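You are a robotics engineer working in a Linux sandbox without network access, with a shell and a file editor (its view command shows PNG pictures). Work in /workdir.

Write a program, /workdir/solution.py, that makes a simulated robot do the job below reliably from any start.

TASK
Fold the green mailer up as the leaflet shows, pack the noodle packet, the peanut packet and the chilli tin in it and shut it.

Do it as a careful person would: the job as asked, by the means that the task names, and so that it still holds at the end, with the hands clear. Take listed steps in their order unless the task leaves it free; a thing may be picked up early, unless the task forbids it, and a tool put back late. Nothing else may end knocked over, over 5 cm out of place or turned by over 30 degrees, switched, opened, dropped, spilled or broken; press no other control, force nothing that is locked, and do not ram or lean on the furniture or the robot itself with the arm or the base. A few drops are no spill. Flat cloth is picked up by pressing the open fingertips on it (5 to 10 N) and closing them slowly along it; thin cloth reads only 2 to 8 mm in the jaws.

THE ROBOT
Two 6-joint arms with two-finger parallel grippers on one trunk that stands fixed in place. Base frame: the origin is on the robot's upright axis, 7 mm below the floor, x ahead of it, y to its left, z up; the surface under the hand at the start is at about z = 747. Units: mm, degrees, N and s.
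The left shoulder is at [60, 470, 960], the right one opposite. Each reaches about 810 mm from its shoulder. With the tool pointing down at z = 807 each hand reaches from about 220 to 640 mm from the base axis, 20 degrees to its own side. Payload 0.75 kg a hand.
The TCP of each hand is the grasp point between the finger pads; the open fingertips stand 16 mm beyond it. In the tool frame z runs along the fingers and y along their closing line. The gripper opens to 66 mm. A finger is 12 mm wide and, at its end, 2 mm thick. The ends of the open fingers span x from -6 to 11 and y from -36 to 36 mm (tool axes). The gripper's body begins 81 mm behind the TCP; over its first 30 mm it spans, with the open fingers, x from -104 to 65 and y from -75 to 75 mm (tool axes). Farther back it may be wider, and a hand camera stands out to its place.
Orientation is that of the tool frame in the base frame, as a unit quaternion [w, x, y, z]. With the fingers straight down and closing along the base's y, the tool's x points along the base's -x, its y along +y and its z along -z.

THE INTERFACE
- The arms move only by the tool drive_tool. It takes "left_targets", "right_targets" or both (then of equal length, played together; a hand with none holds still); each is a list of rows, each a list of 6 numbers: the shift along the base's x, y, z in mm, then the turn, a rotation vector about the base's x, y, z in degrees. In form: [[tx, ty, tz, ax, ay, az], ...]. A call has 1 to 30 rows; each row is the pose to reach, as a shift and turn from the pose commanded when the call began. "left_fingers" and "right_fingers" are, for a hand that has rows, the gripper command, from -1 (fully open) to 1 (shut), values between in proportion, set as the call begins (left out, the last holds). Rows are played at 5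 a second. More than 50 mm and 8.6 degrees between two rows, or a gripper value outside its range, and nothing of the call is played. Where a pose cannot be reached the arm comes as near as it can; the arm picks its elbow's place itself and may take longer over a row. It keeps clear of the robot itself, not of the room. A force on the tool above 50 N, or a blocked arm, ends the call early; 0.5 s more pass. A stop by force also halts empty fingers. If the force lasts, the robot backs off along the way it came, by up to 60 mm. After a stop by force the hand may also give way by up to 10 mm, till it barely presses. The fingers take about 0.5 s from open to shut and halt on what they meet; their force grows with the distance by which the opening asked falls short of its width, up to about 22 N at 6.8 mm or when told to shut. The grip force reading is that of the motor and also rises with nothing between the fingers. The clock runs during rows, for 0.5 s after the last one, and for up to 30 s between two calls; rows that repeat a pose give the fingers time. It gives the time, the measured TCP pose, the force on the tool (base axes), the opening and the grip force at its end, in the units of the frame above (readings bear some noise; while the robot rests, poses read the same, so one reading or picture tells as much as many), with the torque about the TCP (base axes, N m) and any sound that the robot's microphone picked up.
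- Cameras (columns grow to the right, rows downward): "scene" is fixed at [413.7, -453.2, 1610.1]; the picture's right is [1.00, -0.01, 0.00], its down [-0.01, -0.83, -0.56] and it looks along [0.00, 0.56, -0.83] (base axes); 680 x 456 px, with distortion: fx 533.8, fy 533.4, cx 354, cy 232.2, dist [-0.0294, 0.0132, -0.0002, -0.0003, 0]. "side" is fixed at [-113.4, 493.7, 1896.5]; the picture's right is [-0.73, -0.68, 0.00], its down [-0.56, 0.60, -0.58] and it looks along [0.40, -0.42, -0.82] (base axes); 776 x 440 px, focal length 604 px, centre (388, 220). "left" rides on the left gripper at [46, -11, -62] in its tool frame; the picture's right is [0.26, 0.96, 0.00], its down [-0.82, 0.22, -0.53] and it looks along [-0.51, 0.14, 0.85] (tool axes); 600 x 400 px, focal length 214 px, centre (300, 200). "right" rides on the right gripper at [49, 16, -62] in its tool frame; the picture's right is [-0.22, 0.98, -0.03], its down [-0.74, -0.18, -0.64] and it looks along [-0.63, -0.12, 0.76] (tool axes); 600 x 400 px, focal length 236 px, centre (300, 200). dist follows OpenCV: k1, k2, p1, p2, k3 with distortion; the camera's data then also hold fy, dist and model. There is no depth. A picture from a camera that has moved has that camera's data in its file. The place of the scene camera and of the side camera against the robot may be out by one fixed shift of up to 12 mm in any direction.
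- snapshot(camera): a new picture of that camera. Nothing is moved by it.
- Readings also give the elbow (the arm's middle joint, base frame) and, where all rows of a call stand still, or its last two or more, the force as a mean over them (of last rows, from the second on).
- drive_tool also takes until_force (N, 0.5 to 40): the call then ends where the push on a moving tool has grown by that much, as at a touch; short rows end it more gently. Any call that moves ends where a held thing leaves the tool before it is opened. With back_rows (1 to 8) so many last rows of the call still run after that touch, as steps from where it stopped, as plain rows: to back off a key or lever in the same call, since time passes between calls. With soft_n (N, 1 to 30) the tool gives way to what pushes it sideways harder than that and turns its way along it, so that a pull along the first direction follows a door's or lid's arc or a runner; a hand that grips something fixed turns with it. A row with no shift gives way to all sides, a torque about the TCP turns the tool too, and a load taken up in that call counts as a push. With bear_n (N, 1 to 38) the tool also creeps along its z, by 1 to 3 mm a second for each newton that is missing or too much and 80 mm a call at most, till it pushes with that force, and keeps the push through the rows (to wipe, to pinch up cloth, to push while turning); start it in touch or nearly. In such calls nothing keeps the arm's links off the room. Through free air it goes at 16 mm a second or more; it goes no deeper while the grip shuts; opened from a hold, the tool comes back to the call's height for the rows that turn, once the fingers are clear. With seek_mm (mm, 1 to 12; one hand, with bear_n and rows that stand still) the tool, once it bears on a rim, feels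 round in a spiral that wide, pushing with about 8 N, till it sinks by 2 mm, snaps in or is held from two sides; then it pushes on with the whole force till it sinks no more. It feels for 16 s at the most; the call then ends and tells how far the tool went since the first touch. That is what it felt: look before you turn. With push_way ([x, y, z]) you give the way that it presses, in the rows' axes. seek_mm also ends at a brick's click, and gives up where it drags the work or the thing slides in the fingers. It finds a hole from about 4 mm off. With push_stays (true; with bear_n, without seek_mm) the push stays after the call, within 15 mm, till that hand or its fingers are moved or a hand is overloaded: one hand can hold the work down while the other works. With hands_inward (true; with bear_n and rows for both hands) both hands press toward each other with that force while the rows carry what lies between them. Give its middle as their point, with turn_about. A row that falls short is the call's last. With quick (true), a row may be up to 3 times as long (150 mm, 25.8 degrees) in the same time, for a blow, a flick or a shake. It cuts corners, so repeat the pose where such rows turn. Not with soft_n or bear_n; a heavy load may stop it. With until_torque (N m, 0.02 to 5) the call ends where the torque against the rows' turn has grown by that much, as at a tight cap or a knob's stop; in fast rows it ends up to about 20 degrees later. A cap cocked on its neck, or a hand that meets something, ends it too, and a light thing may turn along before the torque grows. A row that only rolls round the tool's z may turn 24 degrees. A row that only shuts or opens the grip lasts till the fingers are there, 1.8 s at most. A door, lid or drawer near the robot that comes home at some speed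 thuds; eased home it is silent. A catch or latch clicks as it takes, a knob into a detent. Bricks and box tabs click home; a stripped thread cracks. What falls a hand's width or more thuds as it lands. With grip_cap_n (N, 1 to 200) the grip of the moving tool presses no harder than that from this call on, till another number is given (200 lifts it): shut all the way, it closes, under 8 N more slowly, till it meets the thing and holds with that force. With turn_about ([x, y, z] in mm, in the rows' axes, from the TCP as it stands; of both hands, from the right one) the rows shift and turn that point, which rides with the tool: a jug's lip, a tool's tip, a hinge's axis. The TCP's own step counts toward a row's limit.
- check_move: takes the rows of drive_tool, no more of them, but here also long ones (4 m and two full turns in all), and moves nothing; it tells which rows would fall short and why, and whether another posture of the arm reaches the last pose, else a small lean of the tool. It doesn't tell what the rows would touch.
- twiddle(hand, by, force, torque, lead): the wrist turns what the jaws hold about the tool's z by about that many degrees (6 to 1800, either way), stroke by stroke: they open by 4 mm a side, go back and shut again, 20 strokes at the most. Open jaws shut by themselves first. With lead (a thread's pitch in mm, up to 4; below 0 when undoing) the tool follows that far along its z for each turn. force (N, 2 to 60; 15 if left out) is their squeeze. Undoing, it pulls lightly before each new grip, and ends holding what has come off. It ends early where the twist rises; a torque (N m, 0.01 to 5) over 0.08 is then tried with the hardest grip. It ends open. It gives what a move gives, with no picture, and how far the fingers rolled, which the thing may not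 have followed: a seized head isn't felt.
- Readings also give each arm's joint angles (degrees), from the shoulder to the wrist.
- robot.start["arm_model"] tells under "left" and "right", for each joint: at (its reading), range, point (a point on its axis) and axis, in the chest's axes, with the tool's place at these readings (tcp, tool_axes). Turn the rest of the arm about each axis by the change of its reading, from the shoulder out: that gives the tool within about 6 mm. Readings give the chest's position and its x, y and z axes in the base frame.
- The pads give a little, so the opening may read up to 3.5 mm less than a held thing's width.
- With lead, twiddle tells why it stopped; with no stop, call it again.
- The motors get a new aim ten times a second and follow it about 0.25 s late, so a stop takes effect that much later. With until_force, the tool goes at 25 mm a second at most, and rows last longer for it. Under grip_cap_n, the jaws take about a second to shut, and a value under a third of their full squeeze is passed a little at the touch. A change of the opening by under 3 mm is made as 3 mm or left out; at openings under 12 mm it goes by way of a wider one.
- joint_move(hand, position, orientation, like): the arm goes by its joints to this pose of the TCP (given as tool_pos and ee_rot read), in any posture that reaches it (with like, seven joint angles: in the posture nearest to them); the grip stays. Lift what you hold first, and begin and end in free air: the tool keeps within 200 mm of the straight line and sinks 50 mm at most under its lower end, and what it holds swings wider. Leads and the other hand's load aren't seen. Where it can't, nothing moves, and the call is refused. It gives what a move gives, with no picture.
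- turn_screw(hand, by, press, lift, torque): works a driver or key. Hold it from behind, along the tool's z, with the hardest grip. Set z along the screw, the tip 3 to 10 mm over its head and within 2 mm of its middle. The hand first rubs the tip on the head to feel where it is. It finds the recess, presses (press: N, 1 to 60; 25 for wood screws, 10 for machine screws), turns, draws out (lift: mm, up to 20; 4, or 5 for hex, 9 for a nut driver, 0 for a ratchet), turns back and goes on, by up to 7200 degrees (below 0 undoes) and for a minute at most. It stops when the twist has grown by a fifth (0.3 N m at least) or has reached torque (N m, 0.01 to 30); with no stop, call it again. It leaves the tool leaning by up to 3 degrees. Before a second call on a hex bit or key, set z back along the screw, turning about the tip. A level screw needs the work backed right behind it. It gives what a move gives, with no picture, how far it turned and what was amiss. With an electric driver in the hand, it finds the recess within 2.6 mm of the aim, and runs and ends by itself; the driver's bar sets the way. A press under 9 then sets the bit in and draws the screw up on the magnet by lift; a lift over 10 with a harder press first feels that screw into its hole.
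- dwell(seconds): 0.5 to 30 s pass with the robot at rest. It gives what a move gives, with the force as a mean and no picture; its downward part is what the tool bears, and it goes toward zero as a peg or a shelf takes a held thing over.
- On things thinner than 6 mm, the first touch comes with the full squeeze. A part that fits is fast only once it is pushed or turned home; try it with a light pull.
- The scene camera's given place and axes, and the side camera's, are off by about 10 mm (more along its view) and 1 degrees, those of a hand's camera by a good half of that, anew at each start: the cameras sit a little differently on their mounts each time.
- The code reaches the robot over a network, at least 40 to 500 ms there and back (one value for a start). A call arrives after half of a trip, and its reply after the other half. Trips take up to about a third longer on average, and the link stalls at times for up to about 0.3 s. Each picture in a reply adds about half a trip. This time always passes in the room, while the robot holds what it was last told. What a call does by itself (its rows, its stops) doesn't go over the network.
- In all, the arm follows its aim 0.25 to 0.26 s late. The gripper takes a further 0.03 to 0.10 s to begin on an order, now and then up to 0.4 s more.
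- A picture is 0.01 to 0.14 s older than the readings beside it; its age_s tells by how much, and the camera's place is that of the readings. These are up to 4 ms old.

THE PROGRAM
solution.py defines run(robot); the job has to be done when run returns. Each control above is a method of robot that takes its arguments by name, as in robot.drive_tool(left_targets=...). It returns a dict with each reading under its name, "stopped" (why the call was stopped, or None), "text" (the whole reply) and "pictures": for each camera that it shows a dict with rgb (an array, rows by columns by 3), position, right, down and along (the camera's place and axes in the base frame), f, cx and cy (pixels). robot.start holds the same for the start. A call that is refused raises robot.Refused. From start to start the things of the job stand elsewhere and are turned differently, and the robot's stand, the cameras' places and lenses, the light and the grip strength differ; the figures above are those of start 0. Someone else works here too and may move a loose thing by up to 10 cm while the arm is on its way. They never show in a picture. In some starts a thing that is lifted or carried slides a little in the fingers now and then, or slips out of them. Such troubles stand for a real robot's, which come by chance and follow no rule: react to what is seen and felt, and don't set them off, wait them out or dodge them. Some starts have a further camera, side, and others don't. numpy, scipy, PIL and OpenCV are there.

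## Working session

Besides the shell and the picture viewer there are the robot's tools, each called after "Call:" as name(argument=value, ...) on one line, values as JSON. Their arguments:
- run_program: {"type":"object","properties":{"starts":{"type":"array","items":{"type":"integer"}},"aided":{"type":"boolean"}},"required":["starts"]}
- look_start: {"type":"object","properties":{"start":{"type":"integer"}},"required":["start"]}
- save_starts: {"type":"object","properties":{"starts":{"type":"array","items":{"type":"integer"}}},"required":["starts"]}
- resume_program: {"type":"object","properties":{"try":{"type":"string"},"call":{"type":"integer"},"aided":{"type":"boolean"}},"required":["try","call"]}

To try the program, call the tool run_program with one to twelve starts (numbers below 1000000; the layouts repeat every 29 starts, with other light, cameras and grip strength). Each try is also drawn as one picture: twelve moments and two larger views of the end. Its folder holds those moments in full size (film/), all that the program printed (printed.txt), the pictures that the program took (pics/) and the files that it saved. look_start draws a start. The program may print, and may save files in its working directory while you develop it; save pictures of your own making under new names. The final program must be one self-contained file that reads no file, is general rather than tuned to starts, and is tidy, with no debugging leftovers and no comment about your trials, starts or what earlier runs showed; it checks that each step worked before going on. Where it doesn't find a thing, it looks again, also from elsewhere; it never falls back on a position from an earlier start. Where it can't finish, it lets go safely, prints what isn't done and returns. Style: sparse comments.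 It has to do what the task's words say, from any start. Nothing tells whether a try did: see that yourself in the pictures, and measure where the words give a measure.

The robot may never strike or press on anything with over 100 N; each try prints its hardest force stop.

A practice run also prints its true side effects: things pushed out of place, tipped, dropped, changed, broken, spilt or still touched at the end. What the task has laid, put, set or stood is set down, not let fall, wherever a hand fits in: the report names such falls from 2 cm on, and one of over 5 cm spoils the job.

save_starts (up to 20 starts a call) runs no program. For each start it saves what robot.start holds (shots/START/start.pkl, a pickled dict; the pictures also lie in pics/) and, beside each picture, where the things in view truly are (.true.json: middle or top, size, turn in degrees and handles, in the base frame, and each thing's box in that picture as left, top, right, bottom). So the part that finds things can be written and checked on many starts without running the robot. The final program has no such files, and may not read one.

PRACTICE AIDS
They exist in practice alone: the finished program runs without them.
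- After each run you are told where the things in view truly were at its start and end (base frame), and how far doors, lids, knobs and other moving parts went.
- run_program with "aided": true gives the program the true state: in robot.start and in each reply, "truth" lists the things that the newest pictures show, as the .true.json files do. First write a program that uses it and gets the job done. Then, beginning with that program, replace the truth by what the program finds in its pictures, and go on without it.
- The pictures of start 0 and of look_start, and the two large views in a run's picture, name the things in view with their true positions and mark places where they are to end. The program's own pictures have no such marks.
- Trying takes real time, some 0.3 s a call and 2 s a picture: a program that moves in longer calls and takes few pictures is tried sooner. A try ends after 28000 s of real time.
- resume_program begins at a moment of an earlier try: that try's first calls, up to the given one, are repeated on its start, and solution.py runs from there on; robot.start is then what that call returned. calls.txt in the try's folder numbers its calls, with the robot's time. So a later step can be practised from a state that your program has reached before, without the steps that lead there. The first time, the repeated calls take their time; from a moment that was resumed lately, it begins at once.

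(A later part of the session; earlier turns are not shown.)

```bash
cd /workdir && ls && cat src/1_arms.py
```

```text
dev
mk
pics
runs
shots
solution.py
src
start0
tools
view
"""Folds the green mailer, packs the three goods in it and shuts it.

Units are mm, degrees and N. The mailer's frame has its origin in the middle of the base panel,
u toward the lid and v to the left. A hand's pose is that of its shut fingertips.
"""
import re
from collections import namedtuple
from contextlib import suppress
from itertools import product

import cv2
import numpy as np
from scipy.signal import fftconvolve
from scipy.spatial import cKDTree
from scipy.spatial.distance import cdist
from scipy.spatial.transform import Rotation

X, Y, Z = np.eye(3)
U, V = X, Y
SIGN = {"left": 1, "right": -1}
OTHER = {"left": "right", "right": "left"}
Pose = namedtuple("Pose", "p R push", defaults=(np.zeros(6),))


class Stuck(Exception):
    """A step cannot go on."""


def sin(deg):
    return np.sin(np.radians(deg))


def cos(deg):
    return np.cos(np.radians(deg))


def atan2(y, x):
    return np.degrees(np.arctan2(y, x))


def norm(v):
    return np.linalg.norm(v, axis=-1)


def unit(v):
    return v / (norm(v)[..., None] + 1e-12)


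def rot(axis, deg):
    x, y, z = axis
    K = np.array([[0, -z, y], [z, 0, -x], [-y, x, 0]], float)
    a = np.radians(deg)[..., None, None]
    return np.eye(3) + np.sin(a) * K + (1 - np.cos(a)) * (K @ K)


def turned(R, v):
    return (R @ np.asarray(v)[..., None])[..., 0]


def expm(deg):
    return rot(unit(deg), norm(deg))


def logm(R):
    return Rotation.from_matrix(R).as_rotvec(degrees=True)


def ori(azimuth, tilt, roll):
    """Fingers tilted from straight down toward an azimuth; at roll 0 they close on a level line."""
    return rot(Z, azimuth) @ rot(Y, -tilt) @ rot(Z, roll) @ np.diag([-1.0, 1, -1])


def touch(point, R, finger=0, force=(0, 0, 0)):
    """The pose in which the fingertip that is `finger` mm along the closing line pushes on a point."""
    lever = R[:, 1] * finger
    return Pose(np.asarray(point, float) - lever, R, np.r_[force, np.cross(lever, force)])


def between(a, b, step, turn):
    w = logm(b.R @ a.R.T)
    n = int(max(1, np.ceil(norm(b.p - a.p) / step), np.ceil(norm(w) / turn)))
    return [Pose(a.p + (b.p - a.p) * k, expm(w * k) @ a.R, a.push + (b.push - a.push) * k)
            for k in np.arange(1, n + 1) / n]


# ---------------------------------------------------------------- arms

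JOINTS = [0, 1, 3, 4, 5, 6]
TIP = np.array([3.5, 0.0, 15.5])
STIFFNESS = np.radians([70e3, 175e3, 240e3, 60e3, 135e3, 14e3])
FRICTION = np.array([0.26, 0.66, 0.42, 0.2, 0.15, 0.35])
SAG = np.array([[0, 3.6, 0, 0, 0, 0], [0, 1.45, 1.8, 0, 0, 0], [0, 0.9, 0.9, 2.6, 1.9, 0], [0, 0, 0, 0, 0, -1.8]])

# Balls (x, y, z, radius) about the TCP that cover a finger and the rest of the hand.
FINGER = np.array([(3.5, 1, 11, 5), (3.5, 2, 1, 8), (-2, 5, -12, 9), (9, 5, -12, 9), (-6, 10, -28, 12),
                   (13, 10, -28, 12), (-9, 15, -46, 16), (16, 15, -46, 16), (-7, 20, -65, 18), (14, 20, -65, 18)])
PALM = np.array([(x, y, -88, 19) for x in (-9, 22) for y in range(-60, 61, 30)]
                + [(-92, 0, -108, 24), (-92, 0, -130, 24), (-70, 0, -108, 24), (-50, 0, -128, 26)]
                + [(0, 0, z, 38) for z in (-130, -165, -200)])


class Chain:
    """The kinematics of one arm; every method takes arrays of postures or poses too."""

    def __init__(self, start, side):
        model = start["arm_model"][side]
        origin = np.array(start["chest position"])
        self.at = np.array(model["at"])[JOINTS]
        self.low, self.high = np.array(model["range"])[JOINTS].T
        self.points = np.array(model["point"])[JOINTS] + origin
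        self.axes = unit(np.array(model["axis"])[JOINTS])
        self.tcp = np.array(model["tcp"]) + origin
        self.R = Rotation.from_matrix(np.array(model["tool_axes"]).T).as_matrix()
        tcp, self.level, points, axes = self.fk(np.array([0, 0, 90.0, 0, 0, 0]))
        self.shoulder = points[1]
        self.upper, self.fore = points[2] - points[1], points[4] - points[2]
        self.length = norm(self.upper) + norm(self.fore)
        self.hand = (tcp - points[4]) @ self.level
        self.signs = np.sign(axes[range(6), [2, 1, 1, 0, 1, 0]])

    def fk(self, q):
        """The TCP's place and axes, and a point on each joint's axis and its direction."""
        R, t = np.broadcast_to(np.eye(3), q.shape[:-1] + (3, 3)), np.zeros(3)
        points, axes = [], []
        for j, (point, axis) in enumerate(zip(self.points, self.axes)):
            points.append(R @ point + t)
            axes.append(R @ axis)
            R = R @ rot(axis, q[..., j] - self.at[j])
            t = points[-1] - R @ point
        return R @ self.tcp + t, R @ self.R, np.stack(points, -2), np.stack(axes, -2)

    def steps(self, a, b):
        """How many rows it takes from one posture to another."""
        ends = [Pose(*self.fk(q)[:2]) for q in (a, b)]
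        return max(len(between(*ends, 45, 8)), int(abs(b[3] - a[3]) / 7) + 1)

    def ik(self, p, R):
        """Both postures of the wrist, along the first axis."""
        w = p - R @ self.hand - self.shoulder
        a, b, c = norm(self.upper), norm(self.fore), norm(w)
        yaw, rise = atan2(w[..., 1], w[..., 0]), np.arcsin(w[..., 2] / c)
        upper = rise + np.arccos(np.clip((a * a + c * c - b * b) / (2 * a * c), -1, 1))
        fore = rise - np.arccos(np.clip((b * b + c * c - a * a) / (2 * b * c), -1, 1))
        lift = atan2(self.upper[2], self.upper[0]) - np.degrees(upper)
        pitch = atan2(self.fore[2], self.fore[0]) - np.degrees(fore)
        M = np.swapaxes(rot(Z, yaw) @ rot(Y, pitch), -1, -2) @ R @ self.level.T
        bend = np.degrees(np.arccos(np.clip(M[..., 0, 0], -1, 1)))
        return self.signs * np.array([
            np.stack([yaw, lift, 90 + pitch - lift, atan2(s * M[..., 1, 0], -s * M[..., 2, 0]), s * bend,
                      atan2(s * M[..., 0, 1], s * M[..., 0, 2])], -1) for s in (1, -1)])


class Arm:
    """One arm with its joint offsets, sag, friction and give."""

    def __init__(self, start, side):
        self.side = side
        self.chain = Chain(start, side)
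        self.offset = np.zeros(6)
        self.carried = np.zeros((0, 4))
        self.overloads = 0
        self.read(start)
        self.rest()
        p, R = self.chain.fk(self.q)[:2]
        self.lens = (np.array(start["pictures"][side]["position"]) - p) @ R

    def read(self, reply):
        rounded = np.array(reply[self.side + "_joint angles"])[JOINTS]
        p, _, points, axes = self.chain.fk(rounded)
        J = np.radians(np.cross(axes, p - points)).T
        self.q = rounded + J.T @ np.linalg.solve(J @ J.T + np.eye(3), reply[self.side + "_tool_pos"] - p)
        self.width, self.felt = reply[self.side + "_width"], norm(reply[self.side + "_contact_force"])

    def note(self, state):
        self.q_aim, self.q_cmd, self.lead, self.push = state

    def rest(self):
        self.note((self.q, self.q - self.sag(self.q), np.zeros(6), np.zeros(6)))

    def pinches(self):
        return 0.5 < self.width < 25

    def wrist(self):
        return int(self.q[4] * self.chain.signs[4] < 0)

    def sag(self, q):
        p, R, points, axes = self.chain.fk(q)
        links = [points[2] - points[1], points[4] - points[2], p - points[4], 100 * R[:, 0]]
        return np.sum(np.cross(links, -1e-3 * Z) @ axes.T * SAG, 0)

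    def give(self, q, push):
        p, R, points, axes = self.chain.fk(q)
        return (np.cross(axes, p + R @ TIP - points) @ push[:3] + axes @ push[3:]) / STIFFNESS

    def digs(self, q, way):
        """Whether the drag on a fingertip that slides along the table wedges it against the table."""
        p, R, points, axes = self.chain.fk(q)
        lever = np.cross(axes, p + R @ TIP - points)
        return lever[:, 2] / STIFFNESS @ lever @ (way - 0.02 * Z) > 0

    def load(self):
        """The force with which the hand pushes, from how far its joints trail their aims."""
        p, R, points, axes = self.chain.fk(self.q)
        lever = np.cross(axes, p + R @ TIP - points) / (STIFFNESS * FRICTION)[:, None]
        trail = self.q_aim + self.give(self.q_aim, self.push) - self.q
        return np.linalg.lstsq(lever, trail / FRICTION, rcond=None)[0]

    def tip_at(self, q):
        p, R = self.chain.fk(q + self.offset)[:2]
        return Pose(p + R @ TIP, R)

    def pose(self):
        return self.tip_at(self.q)

    def aim(self):
        return self.tip_at(self.q_aim)._replace(push=self.push)

    def postures(self, p, R):
        return self.chain.ik(p - R @ TIP, R) - self.offset

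    def ease(self, p, R):
        """For each posture of the wrist, the joint path through the poses and its room to the joints' limits."""
        q = np.unwrap(self.postures(p, R), period=360, axis=-2)
        room = np.minimum(q - self.chain.low, self.chain.high - q).min(-2)
        rolls = np.maximum(room[..., [3, 5]].min(-1), (12 - 1.5 * np.abs(q[..., 4]).min(-1)).clip(-10))
        reach = self.chain.length - norm(p - R @ (TIP + self.chain.hand) - self.chain.shoulder).max(-1)
        return q, np.minimum(np.minimum(rolls, reach / 2), room[..., [0, 1, 2, 4]].min(-1))

    def solve(self, pose, near):
        """The posture for a pose; at gimbal lock or a joint's limit the hand's direction gives way a little."""
        limits = self.chain.low + 1.5, self.chain.high - 1.5
        q, stiff, rest = near.clip(*limits), np.full(6, 0.05), near
        for _ in range(6):
            p, R, points, axes = self.chain.fk(q + self.offset)
            tip, inside = p + R @ TIP, q.clip(*limits)
            stiff, rest = np.where(q == inside, stiff, 30), np.where(q == inside, rest, inside)
            J = np.vstack([np.radians(np.cross(axes, tip - points)).T, axes.T, np.diag(stiff)])
            error = np.r_[pose.p - tip, logm(pose.R @ R.T), stiff * (rest - q)]
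            q = q + np.linalg.lstsq(J, error, rcond=None)[0].clip(-15, 15)
        if norm(error[:6]) > 9:
            raise Stuck(f"the {self.side} hand does not reach {np.round(pose.p)}")
        return q

    def follow(self, poses):
        """The joint path through the poses that goes on from the present posture."""
        path = [(self.q_aim, self.push)]
        for pose in poses:
            path.append((self.solve(pose, path[-1][0]), pose.push))
        return path[1:]

    def commands(self, path):
        """Motor aims that lead each joint by its friction and hold it up against its sag."""
        out, lead = [], self.lead
        at = self.q_aim + self.give(self.q_aim, self.push) if self.push.any() else self.q
        for q, push in path:
            free = q + self.give(q, push)
            moves = np.abs(free - at) > 0.04
            lead, at = np.where(moves, np.sign(free - at), lead), np.where(moves, free, at)
            out.append((q, free - self.sag(q) + lead * FRICTION, lead, push))
        return out

    def balls(self, q, width=None):
        """Middles and radii of balls that cover the fingers, the hand, its load and the arm."""
        p, R, points, _ = self.chain.fk(q + self.offset)
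        finger = FINGER + [0, (self.width if width is None else width) / 2, 0, 0]
        hand = np.vstack([finger, finger * [1, -1, 1, 1], PALM, [*self.lens - 8 * Z, 25], self.carried])
        shares = np.linspace(0, 0.84, 6)[:, None]
        links = [points[..., [a], :] * (1 - shares) + points[..., [b], :] * shares for a, b in ((2, 4), (2, 1))]
        middles = [p[..., None, :] + hand[:, :3] @ np.swapaxes(R, -1, -2), links[0], links[1][..., 1:4, :]]
        return np.concatenate(middles, -2), np.r_[hand[:, 3], np.full(9, 48.0)]


class Body:
    """Drives both arms along joint paths."""

    def __init__(self, robot):
        self.robot = robot
        self.arms = {side: Arm(robot.start, side) for side in SIGN}
        self.clicks = 0

    def take(self, reply):
        self.clicks += str(reply.get("heard")).count("click")
        for arm in self.arms.values():
            arm.read(reply)
        return reply

    def swing(self, side, q, push=np.zeros(6)):
        """Goes to a posture on a straight line in joint space."""
        arm = self.arms[side]
        state = arm.commands([(q, push)])[0]
        p, R = arm.chain.fk(state[1])[:2]
        try:
            reply = self.take(self.robot.joint_move(
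                hand=side, position=p.tolist(), like=np.insert(state[1], 2, 0).tolist(),
                orientation=np.roll(Rotation.from_matrix(R).as_quat(), 1).tolist()))
        except self.robot.Refused:
            return self.play({side: [(k, push) for k in np.linspace(arm.q_aim, q, int(norm(q - arm.q_aim) / 4) + 2)]})
        if reply["stopped"]:
            for arm in self.arms.values():
                arm.rest()
            raise Stuck(f"the {side} arm met something")
        arm.note(state)

    def rows(self, paths):
        """For each row and hand the state that it leads to, in steps that the robot's solver can follow."""
        count = max(map(len, paths.values()))
        plans = {s: self.arms[s].commands(path + path[-1:] * (count - len(path))) for s, path in paths.items()}
        rows, last = [], {s: self.arms[s].q_cmd for s in plans}
        for i in range(count):
            goals = {s: plan[i][1] for s, plan in plans.items()}
            parts = max(self.arms[s].chain.steps(last[s], goals[s]) for s in plans)
            for k in np.arange(1, parts + 1) / parts:
                rows.append({s: (plan[i][0], last[s] + k * (goals[s] - last[s]), *plan[i][2:]) for s, plan in plans.items()})
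            last = goals
        return rows

    def drive(self, rows, **args):
        """Plays rows in one call; tells how many were played and what ended it early."""
        for s in rows[0]:
            p, R = self.arms[s].chain.fk(np.array([self.arms[s].q_cmd] + [row[s][1] for row in rows]))[:2]
            args[s + "_targets"] = np.c_[p[1:] - p[0], logm(R[1:] @ R[0].T)].tolist()
        try:
            reply = self.take(self.robot.drive_tool(**args))
        except self.robot.Refused as refusal:
            raise Stuck(refusal) from None
        stopped = reply["stopped"] or "".join(reply[key] for key in reply if "out of reach" in key)
        played = int(re.findall(r"\d+|$", stopped)[0] or 1) if stopped else len(rows)
        for s, state in rows[:played][-1].items():
            self.arms[s].note(state)
        for s in self.arms if reply["stopped"] else rows[0] if stopped else ():
            self.arms[s].rest()
            self.arms[s].overloads += f"{s} hand): the force" in stopped
        return played, stopped

    def play(self, paths, widths=None, cap=None):
        """Plays joint paths, a row a point; the jaws go to `widths` with at most the force `cap`."""
        rows, halts = self.rows(paths), 0
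        still = {s: [(arm.q_aim, arm.push)] for s, arm in self.arms.items()}
        args = {s + "_fingers": float(np.clip(1 - w / 33, -1, 1)) for s, w in (widths or {}).items()}
        if args:
            args["grip_cap_n"] = cap or 200
        while rows:
            played, stopped = self.drive(rows[:30], **args)
            last, rows, args, halts = rows[-1:], rows[played:], {}, halts + bool(stopped)
            if halts > 3 or stopped and not re.search("left the tool|from this posture", stopped):
                raise Stuck(stopped)
            if stopped:
                rows = self.rows({**still, **{s: [row[s][::3] for row in rows or last] for s in last[0]}})
```

```bash
cd /workdir && cat src/2_model.py src/4_moves.py
```

```text
# ---------------------------------------------------------------- the mailer and the room

CARD = 3.2
HALF_U, HALF_V, WALL, LID = 56.5, 93.3, 63.0, 109.2
PLATFORM_X, PLATFORM_Z = 183, 839
LEAFLET_LEAN = 28
TABLE, BOARD, THICK, CLUTTER = 741, 8.5, 17.5, 30
Panel = namedtuple("Panel", "parent pivot way outline")


def dieline():
    """Each panel with a point on its crease, the way it lies from there and its outline on the flat blank."""
    def across(half):
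        return half + [(u, -v) for u, v in half[::-1]]

    panels = {
        "base": (None, 0, U, across([(-56.5, 93.3), (56.5, 93.3)])),
        "front": ("base", 56.5, -U, across([(-56.5, 90.5), (-119.4, 90.5), (-119.4, 11), (-111.6, 8), (-108.6, 2)])),
        "back": ("base", 56.5, U, across([(56.5, 90.5), (119.5, 90.5)])),
        "lid": ("back", 119.5, U, across([(119.5, 83), (229.7, 83)])),
        "tuck": ("lid", 228.7, U, across([(228.7, 77.4), (266, 77.4), (276.5, 74.2), (283, 67.7), (286.3, 58)])),
    }
    ear = [(59.5, 90), (58, 138), (61, 142.1), (101.3, 142.4), (115.9, 117), (117.4, 90)]
    wing = [(122, 82), (124, 93), (132.2, 106.8), (146.6, 121.3), (168.3, 136.1), (203.8, 136.1), (223, 82)]
    for side, s in SIGN.items():
        for name, parent, crease, outline in (
                ("outer", "base", 93.3, [(-58, 93.3), (-58, 157), (58, 157), (58, 93.3)]),
                ("top", side + " outer", 156.3, [(-53.6, 156.3), (-53.6, 163.2), (53.6, 163.2), (53.6, 156.3)]),
                ("inner", side + " top", 163.2, [(-53.6, 163.2), (-50.7, 224.6), (50.7, 224.6), (53.6, 163.2)]),
                ("front ear", "front", 90, [(-u, v) for u, v in ear]),
                ("back ear", "back", 90, ear),
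                ("wing", "lid", 82, wing)):
            panels[f"{side} {name}"] = (parent, crease, s * V, [(u, s * v) for u, v in outline])
    return {name: Panel(parent, crease * way, way, np.c_[outline, np.zeros(len(outline))])
            for name, (parent, crease, way, outline) in panels.items()}


PANELS = dieline()
STATE = ["x", "y", "z", "yaw"] + list(PANELS)[1:]


def lineage(name):
    return [name] + lineage(PANELS[name].parent) if name else STATE[:4]


def edge_samples():
    """Points along the panels' edges: the panel's number, the place, the edge's direction and its outward normal."""
    rows = []
    for i, panel in enumerate(PANELS.values()):
        ends = np.roll(panel.outline, -1, 0)
        up = unit(np.cross(panel.outline, ends).sum(0))
        for a, b in zip(panel.outline, ends):
            n = max(1, int(norm(b - a) / 5))
            rows += [np.r_[i, a + (b - a) * (k + 0.5) / n, unit(b - a), np.cross(unit(b - a), up)] for k in range(n)]
    rows = np.array(rows)
    return rows[:, 0].astype(int), rows[:, 1:4], rows[:, 4:7], rows[:, 7:]


def face_samples():
    rows = []
    for i, panel in enumerate(PANELS.values()):
        outline = panel.outline[:, :2].astype(np.float32)
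        grid = product(*(np.arange(a + 5, b, 10.0) for a, b in zip(outline.min(0), outline.max(0))))
        rows += [(i, u, v, 0) for u, v in grid if cv2.pointPolygonTest(outline, (float(u), float(v)), False) > 0]
    rows = np.array(rows)
    return np.r_[rows[:, 0].astype(int), EDGE_PANEL[::2]], np.r_[rows[:, 1:], EDGE_POINT[::2]]


EDGE_PANEL, EDGE_POINT, EDGE_ALONG, EDGE_OUT = edge_samples()
FACE_PANEL, FACE_POINT = face_samples()
MOVED_BY = np.array([[key in lineage(name) for key in STATE] for name in PANELS])


def twist(axis, point):
    """The motion of one degree about a line."""
    return np.radians(np.concatenate([axis, np.cross(point, axis)], -1))


def slide(way):
    return np.concatenate([0 * way, way], -1)


class Mailer:
    """Where the mailer is and how far each crease is folded."""

    def __init__(self, state):
        self.state = np.r_[state, np.zeros(len(STATE) - len(state))]

    def __getitem__(self, key):
        return self.state[STATE.index(key)]

    def __setitem__(self, key, value):
        self.state[STATE.index(key)] = value

    def fold(self, side, angles):
        for name, angle in angles.items():
            self[f"{side} {name}"] = angle

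    def local(self):
        return Mailer(np.r_[0, 0, 0, 0, self.state[4:]])

    def to_base(self, pose):
        R = rot(Z, self["yaw"])
        return Pose(pose.p @ R.T + self.state[:3], R @ pose.R, np.r_[R @ pose.push[:3], R @ pose.push[3:]])

    def from_base(self, pose):
        R = rot(Z, -self["yaw"])
        return Pose(R @ (pose.p - self.state[:3]), R @ pose.R, np.r_[R @ pose.push[:3], R @ pose.push[3:]])

    def holds(self, points):
        return (np.abs((points - self.state[:3]) @ rot(Z, self["yaw"])) < [HALF_U, HALF_V, WALL]).all(-1)

    def frames(self):
        """For each panel the turn and shift that take the flat blank to the base frame."""
        frames = {"base": (rot(Z, self["yaw"]), self.state[:3])}
        for name, angle in zip(STATE[4:], self.state[4:]):
            parent, pivot, way, _ = PANELS[name]
            R, t = frames[parent]
            folded = R @ rot((way[1], -way[0], 0), angle)
            frames[name] = (folded, t + (R - folded) @ pivot)
        return [np.array(part) for part in zip(*frames.values())]

    def twists(self):
        """How each entry of the state moves the panels that hang on it."""
        R, t = self.frames()
        pivots, ways = (np.array([panel[k] for panel in PANELS.values()]) for k in (1, 2))
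        creases = twist(turned(R, np.cross(ways, Z)), turned(R, pivots) + t)
        return np.vstack([slide(np.eye(3)), twist(Z, self.state[:3]), creases[1:]])

    def cloud(self):
        R, t = self.frames()
        return turned(R[FACE_PANEL], FACE_POINT) + t[FACE_PANEL]


class Block(namedtuple("Block", "middle R half")):
    def distance(self, points):
        out = np.abs((points - self.middle) @ self.R) - self.half
        return norm(np.maximum(out, 0)) + np.minimum(out.max(-1), 0)


PLATFORM = Block(np.array([PLATFORM_X - 300, 0, PLATFORM_Z - 30]), np.eye(3), np.array([300, 700, 30]))
MAST = Block(np.array([-100, 0, 1300]), np.eye(3), np.array([190, 150, 500]))
SPACE = Block(np.array([330, 0, 900]), np.eye(3), np.array([530, 680, 550]))
# ---------------------------------------------------------------- hand movements, in the mailer's frame

# Poses, the jaws' opening and force limit, the longest step, the opening below which the card has slipped off,
# and how far the hand may end from its aim.
Move = namedtuple("Move", "poses width cap step least slack", defaults=(None, None, 30, 0, 25))


def crease_moment(angle, rest=0):
    """What a wall resists with; near flat, its ears bear on the side panels too."""
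    return 5.07 * np.clip(angle - rest, 0, 0.38 * angle + 9) + 19 * max(0, angle - 140)


def press_down(u, v, R, width):
    return [Move([touch((u, v, 5.5 + up), R) for up in (25, 12, 3, 3, 0)], width)]


def press_rim():
    return [Move([touch((28, 88.5 + up, 69 + up), ori(-90, 72, 0)) for up in (40, 15, 4, 0, 0)], 0)]


def pinch_wall(side):
    s = SIGN[side]
    R = rot(V, -44) @ ori(-90 * s, 0, 90 * s)
    return [Move([touch((-35, 100 * s, 105), R), touch((-35, 90 * s, 85), R), touch((2, 90 * s, 45), R)], 30),
            Move([touch((2, 90 * s, 45), R)] * 4, 0)]


def pinch_lid(side, angle, wing):
    def jaws(v, inward):
        R = rot(V, 90 - angle)
        return touch(HALF_U * U + R @ [-inward, SIGN[side] * v, 105], R @ ori(-90 * SIGN[side], 72, 0))
    return [Move([jaws(v, k * sin(wing)) for v, k in ((165, 30), (165, 30), (110, 30), (70, 0))], 44 + 40 * sin(wing)),
            Move([jaws(70, 0)] * 5, 0, 12, least=0.8)]


def pinch_wing(angle):
    def jaws(d, angle=angle + 3):
        return touch((187, -82 - d * cos(angle), d * sin(angle)), ori(90, 58, -90))
    return [Move([jaws(85), jaws(85), jaws(45), jaws(26, 32)], 22, step=12), Move([jaws(26, 32)] * 5, 0, least=0.8)]


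def release(side, grip):
    out = grip.p - 62 * grip.R[:, 2]
    return Move([touch(p, grip.R) for p in (grip.p, grip.p, out + 8 * Z, out + 25 * Z + 30 * SIGN[side] * V)], 28)


def free_edge(name, u, v, roll):
    """Poses with the outer fingertip against the cut edge of a panel, by the panel's angle."""
    _, pivot, way, _ = PANELS[name]

    def edge(angle, inward=0, down=0, out=2, up=0, tilt=7):
        point = pivot + rot(np.cross(way, Z), angle) @ ((u, v, 0) - pivot) + out * way + up * Z
        return touch(point, ori(atan2(-way[1], -way[0]), tilt, roll), 33 * np.sign(roll), -inward * way - down * Z)
    return edge


def prise(edge, lift, width, least):
    """Sets a fingertip on the table, closes it softly against the edge and lifts that by friction."""
    return [
        Move([edge(0, out=4, up=up) for up in (40, 15, 8, 2.5)] + [edge(0, 0, down, 4) for down in (1, 3)], 66),
        Move([edge(0, 3, down) for down in (3, 2, 1, 1, 3, 6, 13, 22, 22, 22, 22, 22, 13, 5, 3, 2, 1)]
             + [edge(angle, 3) for angle in (0, 1, 2, 3, 3)], 22, 2),
        Move([edge(3, out=4)] * 3 + [edge(0, 0, down, 4) for down in (0, 1, 3)], 66),
        Move([edge(0, 3, down) for down in (3, 2, 1, 1, 3, 6, 6)], 22, 2, least=30),
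        Move([edge(0, 5, down) for down in (4, 3, 2, 1)] + [edge(a, 5) for a in (0, 1, 2, 4)] + lift, width, 4, least=least)]


def fork(angle, r, v, rest=None, force=(0, 0, 0), up=0):
    """The lower finger lies under the lid or the back wall, r from the wall's crease."""
    wall = rot(-V, angle)
    point = HALF_U * U + wall @ [r, v, up - np.interp(angle, (0, 8, 85, 150), (0.3, 8, 4, 7))]
    R = ori(*(np.interp(angle, (10, 85, 115, 135, 155), k)
              for k in ((82, 95, 97, 98, 99), (60, 68, 68, 62, 48), (-90, -15, 12, 17, 20))))
    if rest is not None:
        force = wall[:, 2] * crease_moment(angle, rest) / r
    return touch(point, R, -33, force)


def prise_wing():
    edge = free_edge("right wing", 187, -136.1, -90)
    lift = [edge(a, np.interp(a, (15, 33), (5, 2)), up=min(0.6 * a, 12)) for a in (*range(6, 34, 3), 33, 33, 33)]
    return prise(edge, lift, 33, 0) + [Move([edge(28, up=6), edge(20, out=12, up=10), edge(20, out=12, up=50)], 66)]


def fork_lid(now, top):
    """Swings lid and back wall up; while they lie flat, the way under them leads through the prised-up wing."""
    def on_arc(angle, rest):
        return fork(angle, *(np.interp(angle, (0, 90, 135), k) for k in ((90, 80, 57), (-76, -68, -54))), rest)

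    if now < 8:
        entry = [Move([fork(0, 100, -175, up=25), fork(0, 100, -150, up=10)], 66, step=12),
                 Move([fork(0, 97, -120, up=7), fork(0, 90, -76, up=5)], step=5)]
    else:
        entry = [Move([fork(now - 4, 86, -170, up=max(0, 20 - now)), fork(now - 4, 86, -73, up=max(0, 15 - now))], 66, step=20)]
    rest = 0.6 * (top - 16)
    return entry + [
        Move([on_arc(a, now) for a in [*np.arange(now + 6, top - 14, 6.5), *np.repeat((top - 12, top - 5, top), (3, 3, 14))]]),
        Move([on_arc(a, rest) for a in np.linspace(top - 8, rest - 5, 9)] + [fork(rest - 5, 82, -170)])]


def raise_front(now, top=154):
    edge = free_edge("front", -119.4, 30, 90)

    def rim(angle):
        R = ori(0, np.interp(angle, (36, 60, 78), (17.4, 19, 16)), 90)
        depth = np.interp(angle, (36, 50, 60, 70), (0, 1, 6, 13))
        return touch(rot(V, angle) @ [-WALL, 30, -1.6] - HALF_U * U + depth * R[:, 2], R, 31, 5 * U)

    def face(angle, share=1.0, up=0, r=45):
        wall, R = rot(V, angle), ori(0, np.interp(angle, (75, 140), (16, 24)), 90)
        return touch(wall @ [-r, 30, -2] - HALF_U * U + up * Z, R, 17, wall[:, 2] * share * crease_moment(angle) / r)

    lift = [edge(a, 5, tilt=7 + 0.4 * max(0, a - 10)) for a in (6, 8, 10, 12, 15, 18, 21, 24, 28, 32, 36)]
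    if now < 20:
        now, entry = 66, prise(edge, lift, 22, 26) + [Move([rim(a) for a in np.linspace(40, 64, 6)], slack=7.5)]
    else:
        entry = [Move([face(now - 16, 0, up, np.interp(now, (20, 70), (72, 45))) for up in (50, 50, 0)], 34)]
    return entry + [
        Move([face(a) for a in [*np.arange(now + 8, top - 3, 6.5)] + [top] * 16], 34),
        Move([face(a, a / 80 - 1) for a in np.linspace(top - 6, 80, 9)] + [face(76, 0), face(76, 0, 50)])]


def fold_ear(side, end, wall, now, top=124):
    """Sweeps an ear inward; `end` is 1 at the back wall and -1 at the front wall."""
    s = SIGN[side]

    def ear(angle):
        inward, lean = 38 * sin(angle) - 5 * cos(angle), min(wall, 77) + np.interp(angle, (20, 110), (0, 6))
        azimuth, roll = (np.interp(angle, (30, 100), k) for k in (((92, 68), (-8, 0)) if end > 0 else ((94, 90), (8, 12))))
        return touch((end * (HALF_U + 14 * cos(lean) - inward * sin(lean)), s * (90 + 38 * cos(angle) + 5 * sin(angle)),
                      max(9, 14 * sin(lean) + inward * cos(lean))), ori(-s * azimuth, 47, s * roll))

    def beside(pose):
        return touch((pose.p[0], 165 * s, pose.p[2] + 10), pose.R)

    now = min(now, -24 if end > 0 else -30)
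    first = ear(now - 15)
    behind = touch(first.p + 14 * end * U, first.R)
    near = beside(behind) if end > 0 else touch(behind.p + 70 * Z, first.R)
    return [Move([near, behind, first], 0, step=22),
            Move([ear(a) for a in [*np.arange(now, top, 10)] + [top] * 12]),
            Move([ear(a) for a in range(top - 15, 40, -15)] + [beside(ear(45))])]


def nip_ear(side, end, wall, _):
    """Pinches an ear flat against its wall, so that it comes to rest square, and sets that wall upright."""
    def jaws(v, inward, angle=np.clip(wall, 72, 88)):
        R = rot(V, (90 - angle) * end)
        return touch(end * HALF_U * U + R @ [-end * inward, SIGN[side] * v, 45], R @ ori(-90 * SIGN[side], 72, 0))
    return [Move([jaws(150, 6), jaws(74, 6)], 40, step=15),
            Move([jaws(74, k) for k in (5, 4, 3, 2, 2, 2, 2, 2)] + [jaws(74, 2, 90)] * 4, 0, 14, least=2.5),
            Move([jaws(74, 5, 86), jaws(74, 9, 84), jaws(150, 9, 84)], 48)]


def pinch_ear(back):
    """Pinches the end of the right back ear and pulls it down, which draws its wall almost upright."""
    def jaws(z):
        return touch((9, -90, z), side_hand("right", -2, 28))

    high = jaws(5 + np.clip((87 - back) / 1.1, 0, 10))
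    return [Move([jaws(85), jaws(25), high], 36), Move([high] * 6 + [jaws(5)] * 2, 0, least=0.8)]


def side_hand(side, tilt, lean):
    return rot(V, -lean) @ ori(-90 * SIGN[side], tilt, 90 * SIGN[side])


def tip_up(side, grip):
    """Poses in which a hand that pinches its side of the mailer tips the other side off the table."""
    edge = SIGN[side] * HALF_V * V
    return [touch(edge + R @ (grip.p - edge), R @ grip.R, 0, -14 * Z) for R in rot(-SIGN[side] * U, np.linspace(0, 21, 7))]


def inner_wall(outer, bend, r, out):
    """(v, z) of a point outside the inner wall, which is bent by `bend` against the outer one."""
    return sum(length * np.array([cos(a), sin(a)]) for length, a in (
        (HALF_V, 0), (WALL, outer), (6.9, outer + bend / 2), (r, outer + bend), (out, outer + bend - 90)))


def roll_over(side, bends, lean, r=42, down=0):
    """One finger backs the outer wall while the other leads the inner wall round."""
    poses = []
    for bend in bends + bends[-1:] * 2:
        v, z = inner_wall(90, bend, r, 1.6)
        width, tilt = min(66, np.hypot(94.9 - v, z + r - WALL)), min(52, atan2(z + r - WALL, 94.9 - v))
        poses.append(touch((0, SIGN[side] * v, z), side_hand(side, tilt, lean), -SIGN[side] * width / 2, -down * Z))
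    return Move(poses, width, step=12)


def behind_side(side, width, *stages):
    return Move([touch(np.r_[0, inner_wall(outer, bend, r, 2.5) * [SIGN[side], 1]], side_hand(side, tilt, 15),
                       -SIGN[side] * width / 2) for outer, bend, r, tilt in stages], width, step=15)


def under_side(side):
    return [behind_side(side, 0, (35, 0, 125, 35), (14, 0, 90, 48)), behind_side(side, 0, (18, 0, 48, 50))]


def raise_side(side):
    return [behind_side(side, 30, (28, 8, 42, 50), (55, 14, 42, 52)),
            behind_side(side, 66, (65, 16, 42, 52), (80, 20, 42, 52), (90, 25, 42, 52)), roll_over(side, [45, 65, 80], 15)]


def raise_bent_side(side):
    last = roll_over(side, [65, 80], 15)
    p, R, _ = last.poses[0]
    return [Move([touch(p + (0, SIGN[side] * v, z), R) for v, z in ((85, 30), (85, 30), (60, 0))], 66, step=15), last]


def astride(side, down=0, tilt=-2, z=27):
    return touch((-3, 90.5 * SIGN[side], z), side_hand(side, tilt, 24), 0, -down * Z)


def finish_roll(side):
    return [roll_over(side, [100], 20), roll_over(side, [115], 26),
            *[roll_over(side, [bend], 27, 41, 2) for bend in (135, 150, 163)]]


def squeeze_side(side):
    """Pinches the rolled wall and draws it up a little, so that its foot rides over the floor."""
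    return [Move([astride(side, z=20)] * 2, 23), Move([astride(side, z=z) for z in (20, 20, 20, 23, 26, 29, 29, 29)], 0)]


def seat_tabs(side):
    """Presses the pinched wall down, tilted so that the inner fingertip bears."""
    return [Move([astride(side, down, -7) for down in downs])
            for downs in (np.repeat((4, 8, 12, 16), 3), [20] * 6, [25] * 6, [30] * 6)]


def press_top(side):
    over = astride(side, z=86)
    return [Move([astride(side)] * 3 + [over], 26), Move([over] * 3, 0),
            Move([astride(side, z=70)] + [astride(side, down, z=66) for down in (0, 4, 8, 12, 16, 16, 16, 8, 0)] + [over], step=8),
            Move([over] * 3, 26)]


def regrip(side):
    return [Move([astride(side)] * 3, 26, step=15), Move([astride(side)] * 4, 0)]


def poised(grasp):
    """Where a hand waits before a grasp, with the thing in its camera's sight."""
    return grasp.p + turned(grasp.R, [22, 0, -80])


def pick_up(grasp, width):
    first, near, above = (touch(p, grasp.R) for p in (poised(grasp), grasp.p + 22 * Z, grasp.p + 75 * Z))
    return [Move([first, near], width + 14), Move([grasp], step=6),
            Move([grasp] * 8, 0, 5, least=width - 14), Move([above], step=15, least=width - 14)]


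def set_down(place, width=44):
    above = touch(np.r_[place.p[:2] - 25 * place.R[:2, 2], 118], place.R)
    return [Move([above], least=20), Move([above, place], step=10, least=20), Move([place] * 3, width + 10), Move([above], step=20)]


def flatten_wing():
    """Bends the prised-up wing back, out of the way of the side wall."""
    def jaws(angle, d=25):
        return touch((HALF_U + 6 - d * sin(angle), -82 - d * cos(angle), 129), ori(90 - angle, 75, 0))
    return [Move([jaws(5, 95), jaws(5, 95), jaws(5)], 60, step=20), Move([jaws(5)] * 4, 0, least=0.8),
            Move([jaws(a) for a in (-20, -32, -32, -32, -8)]), Move([jaws(-8), jaws(-8), jaws(-8, 95)], 44)]


def nip_wing(side, lid):
    """Sweeps a wing inward, which draws the lid forward a little, and pinches it flat against the lid."""
    s = SIGN[side]

    def jaws(v, inward, z=129, azimuth=0, force=(0, 0, 0)):
        return touch((HALF_U + 2.2 - inward, s * v, z), ori(-s * (90 + azimuth), 75, 0), 0, force)

    def wing(angle, share=1):
        inward = 39 * sin(angle) - 5 * cos(angle) + np.interp(angle, (0, 30, 60, 100), (0, 15, 13, 2)) + 50 * sin(lid)
        force = share * crease_moment(max(angle, 0)) / 70 * np.array([-cos(angle), -s * sin(angle), 0])
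        return jaws(82 + 39 * cos(angle) + 5 * sin(angle), inward, 114, np.interp(angle, (0, 50), (12, 0)), force)

    return [Move([jaws(165, -25, 122, 12)] * 2 + [wing(a) for a in (-25, *range(-10, 121, 10), 125, 125, 125)], 0, step=15),
            Move([wing(100, 0.3), wing(70, 0), jaws(130, 34), jaws(130, 10)], step=15),
            Move([jaws(130, 10)] * 2 + [jaws(55, 10)], 40, step=12),
            Move([jaws(55, k) for k in (8, 6, 4, 2, 2, 2, 2, 2, 2, 2)], 0),
            Move([jaws(55, 6), jaws(55, 12), jaws(140, 12)], 44)]


def on_tuck(lid, tuck, point):
    """A point given from the tuck's crease (outward, left, toward its end), and the tuck's axes."""
    R = rot(-V, lid + tuck)
    return [HALF_U, 0, WALL] + rot(-V, lid) @ Z * LID + R @ point, R


def fold_tuck(lid, now, top=116):
    """Pinches the tuck from the side, sets the lid upright by it and bends it forward."""
    def jaws(angle, v=-52, d=40, lid=None):
        point, R = on_tuck(min(4, angle / 10) - 1 if lid is None else lid, angle, [0, v, d])
        return touch(point, R @ ori(90, 72, -180))

    rest, upright = 0.61 * (top - 15), [*np.arange(lid, -8 - 0.55 * lid, -6), -10] if lid > 8 else []
    return [Move([jaws(now, -130, 45, lid), jaws(now, lid=lid)], 40),
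            Move([jaws(now, lid=k) for k in (lid, lid, lid, lid, *upright)], 0, least=0.8),
            Move([jaws(a) for a in [*np.arange(now, top, 7)] + [top] * 4 + [*np.arange(top - 7, rest, -7)]]),
            Move([jaws(rest), jaws(rest), jaws(rest, -150, 60)], 30)]


def shut_lid(lid, tuck):
    """The front finger holds the tuck bent in while the rear one swings the lid down."""
    def front(lid, angle, gap=0, width=58):
        return touch(on_tuck(lid, angle, [1.6 + gap, 0, 40])[0], rot(V, 16) @ ori(90, 18, 0), width / 2)

    def rear(lid, tilt=None, down=0):
        R = rot(-V, lid - 28 if tilt is None else tilt) @ ori(90, np.interp(lid, (12, 50), (18, 0)), 0)
        return touch([HALF_U, 0, WALL] + rot(-V, lid) @ [1.6, 0, 75], R, -21, -down * Z)

    return [Move([front(lid, tuck, 35), front(lid, tuck, 15)], 58, slack=9),
            Move([front(*k) for k in ((lid, tuck), (5 + lid / 2, 76), (10, 92), (12, 105), (12, 114))], step=10, slack=13),
            Move([front(12, 115, width=42)] * 3, 42),
            Move([rear(a) for a in (20, 30, 40, 50, 58, 68)], step=10),
            Move([rear(70, 25), rear(76, 10), rear(84, 0)], step=8),
            *press_lid()[1:]]


def press_lid():
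    def above(up, down=0):
        return touch((-18, 0, WALL + CARD / 2 + up), ori(90, 0, 0), -21, -down * Z)
    return [Move([above(110), above(10)], 42, step=10), Move([above(0, down) for down in (0, 4, 8, 12, 12, 12)], step=6)]


class Hold(namedtuple("Hold", "side moves force")):
    """The hand that holds the mailer, the moves that take it there, and how hard it presses down."""

    def task(self, mailer):
        return self.side, self.moves(mailer)


HOLD_BASE = Hold("left", lambda m: press_down(-19, 66, ori(-79, 38, 0), 60), 27)
HOLD_WING = Hold("left", lambda m: press_down(160, 105, ori(-55, 56, 0), 36), 27)
HOLD_FLAT_EAR = Hold("left", lambda m: press_down(88, 116, ori(-65, 54, 0), 36), 27)
HOLD_ASIDE = Hold("left", lambda m: press_down(-20, 146, ori(-86, 40, 0), 62), 27)
HOLD_OUTER = Hold("left", lambda m: press_down(18, 114, ori(-86, 40, 0), 40), 27)
HOLD_EAR = Hold("right", lambda m: pinch_ear(m["back"]), 22)
HOLD_LEFT = Hold("left", lambda m: pinch_wall("left"), 17)
HOLD_RIGHT = Hold("right", lambda m: pinch_wall("right"), 17)
HOLD_RIM = Hold("left", lambda m: press_rim(), 12)

# The tin and the peanuts go side by side on the floor, and the noodles across both.
GOODS = [TIN, PEANUTS, NOODLES]
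BERTHS = {TIN.name: touch((5, -38, 15), rot(U, -14) @ ori(0, 24, 180)), PEANUTS.name: touch((6, 27, 12), ori(0, 24, 180)),
          NOODLES.name: touch((4, -4, 33), rot(V, -16) @ ori(-90, 16, 0))}


class Fold(namedtuple("Fold", "name side moves hold expected enough")):
    """A crease, the hand and moves that fold it, the other hand's hold, and the angles it should and must keep."""

    def tasks(self, mailer):
        return [(self.side, self.moves(mailer)), self.hold.task(mailer)]


# The nearer the hold lies to the line of the prising push, the less the blank turns away from it.
PRISES = [Fold("right wing", "right", lambda m: prise_wing(), hold, 28, 15) for hold in (HOLD_WING, HOLD_FLAT_EAR, HOLD_BASE)]
WALLS = [Fold("back", "right", lambda m: fork_lid(m["back"], 90), HOLD_BASE, 44, 34),
         Fold("back", "right", lambda m: fork_lid(m["back"], 155), HOLD_ASIDE, 80, 70),
         Fold("front", "right", lambda m: raise_front(m["front"]), HOLD_OUTER, 86, 79)]
EARS = [Fold(f"{side} {wall} ear", side, lambda m, f=moves, s=side, w=wall, e=end: f(s, e, m[w], m[f"{s} {w} ear"]), hold, *angles)
        for side, hold in (("right", HOLD_OUTER), ("left", HOLD_EAR))
        for moves, *angles in ((fold_ear, 66, 45), (nip_ear, 90, 78)) for wall, end in (("back", 1), ("front", -1))]
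FLAT_WING = Fold("right wing", "right", lambda m: flatten_wing(), HOLD_LEFT, -8, 6)
FLAPS = [Fold("left wing", "left", lambda m: nip_wing("left", m["lid"]), HOLD_RIGHT, 90, 65),
         Fold("tuck", "right", lambda m: fold_tuck(m["lid"], m["tuck"]), HOLD_LEFT, 59, 40),
         Fold("right wing", "right", lambda m: nip_wing("right", m["lid"]), HOLD_LEFT, 90, 65)]
```

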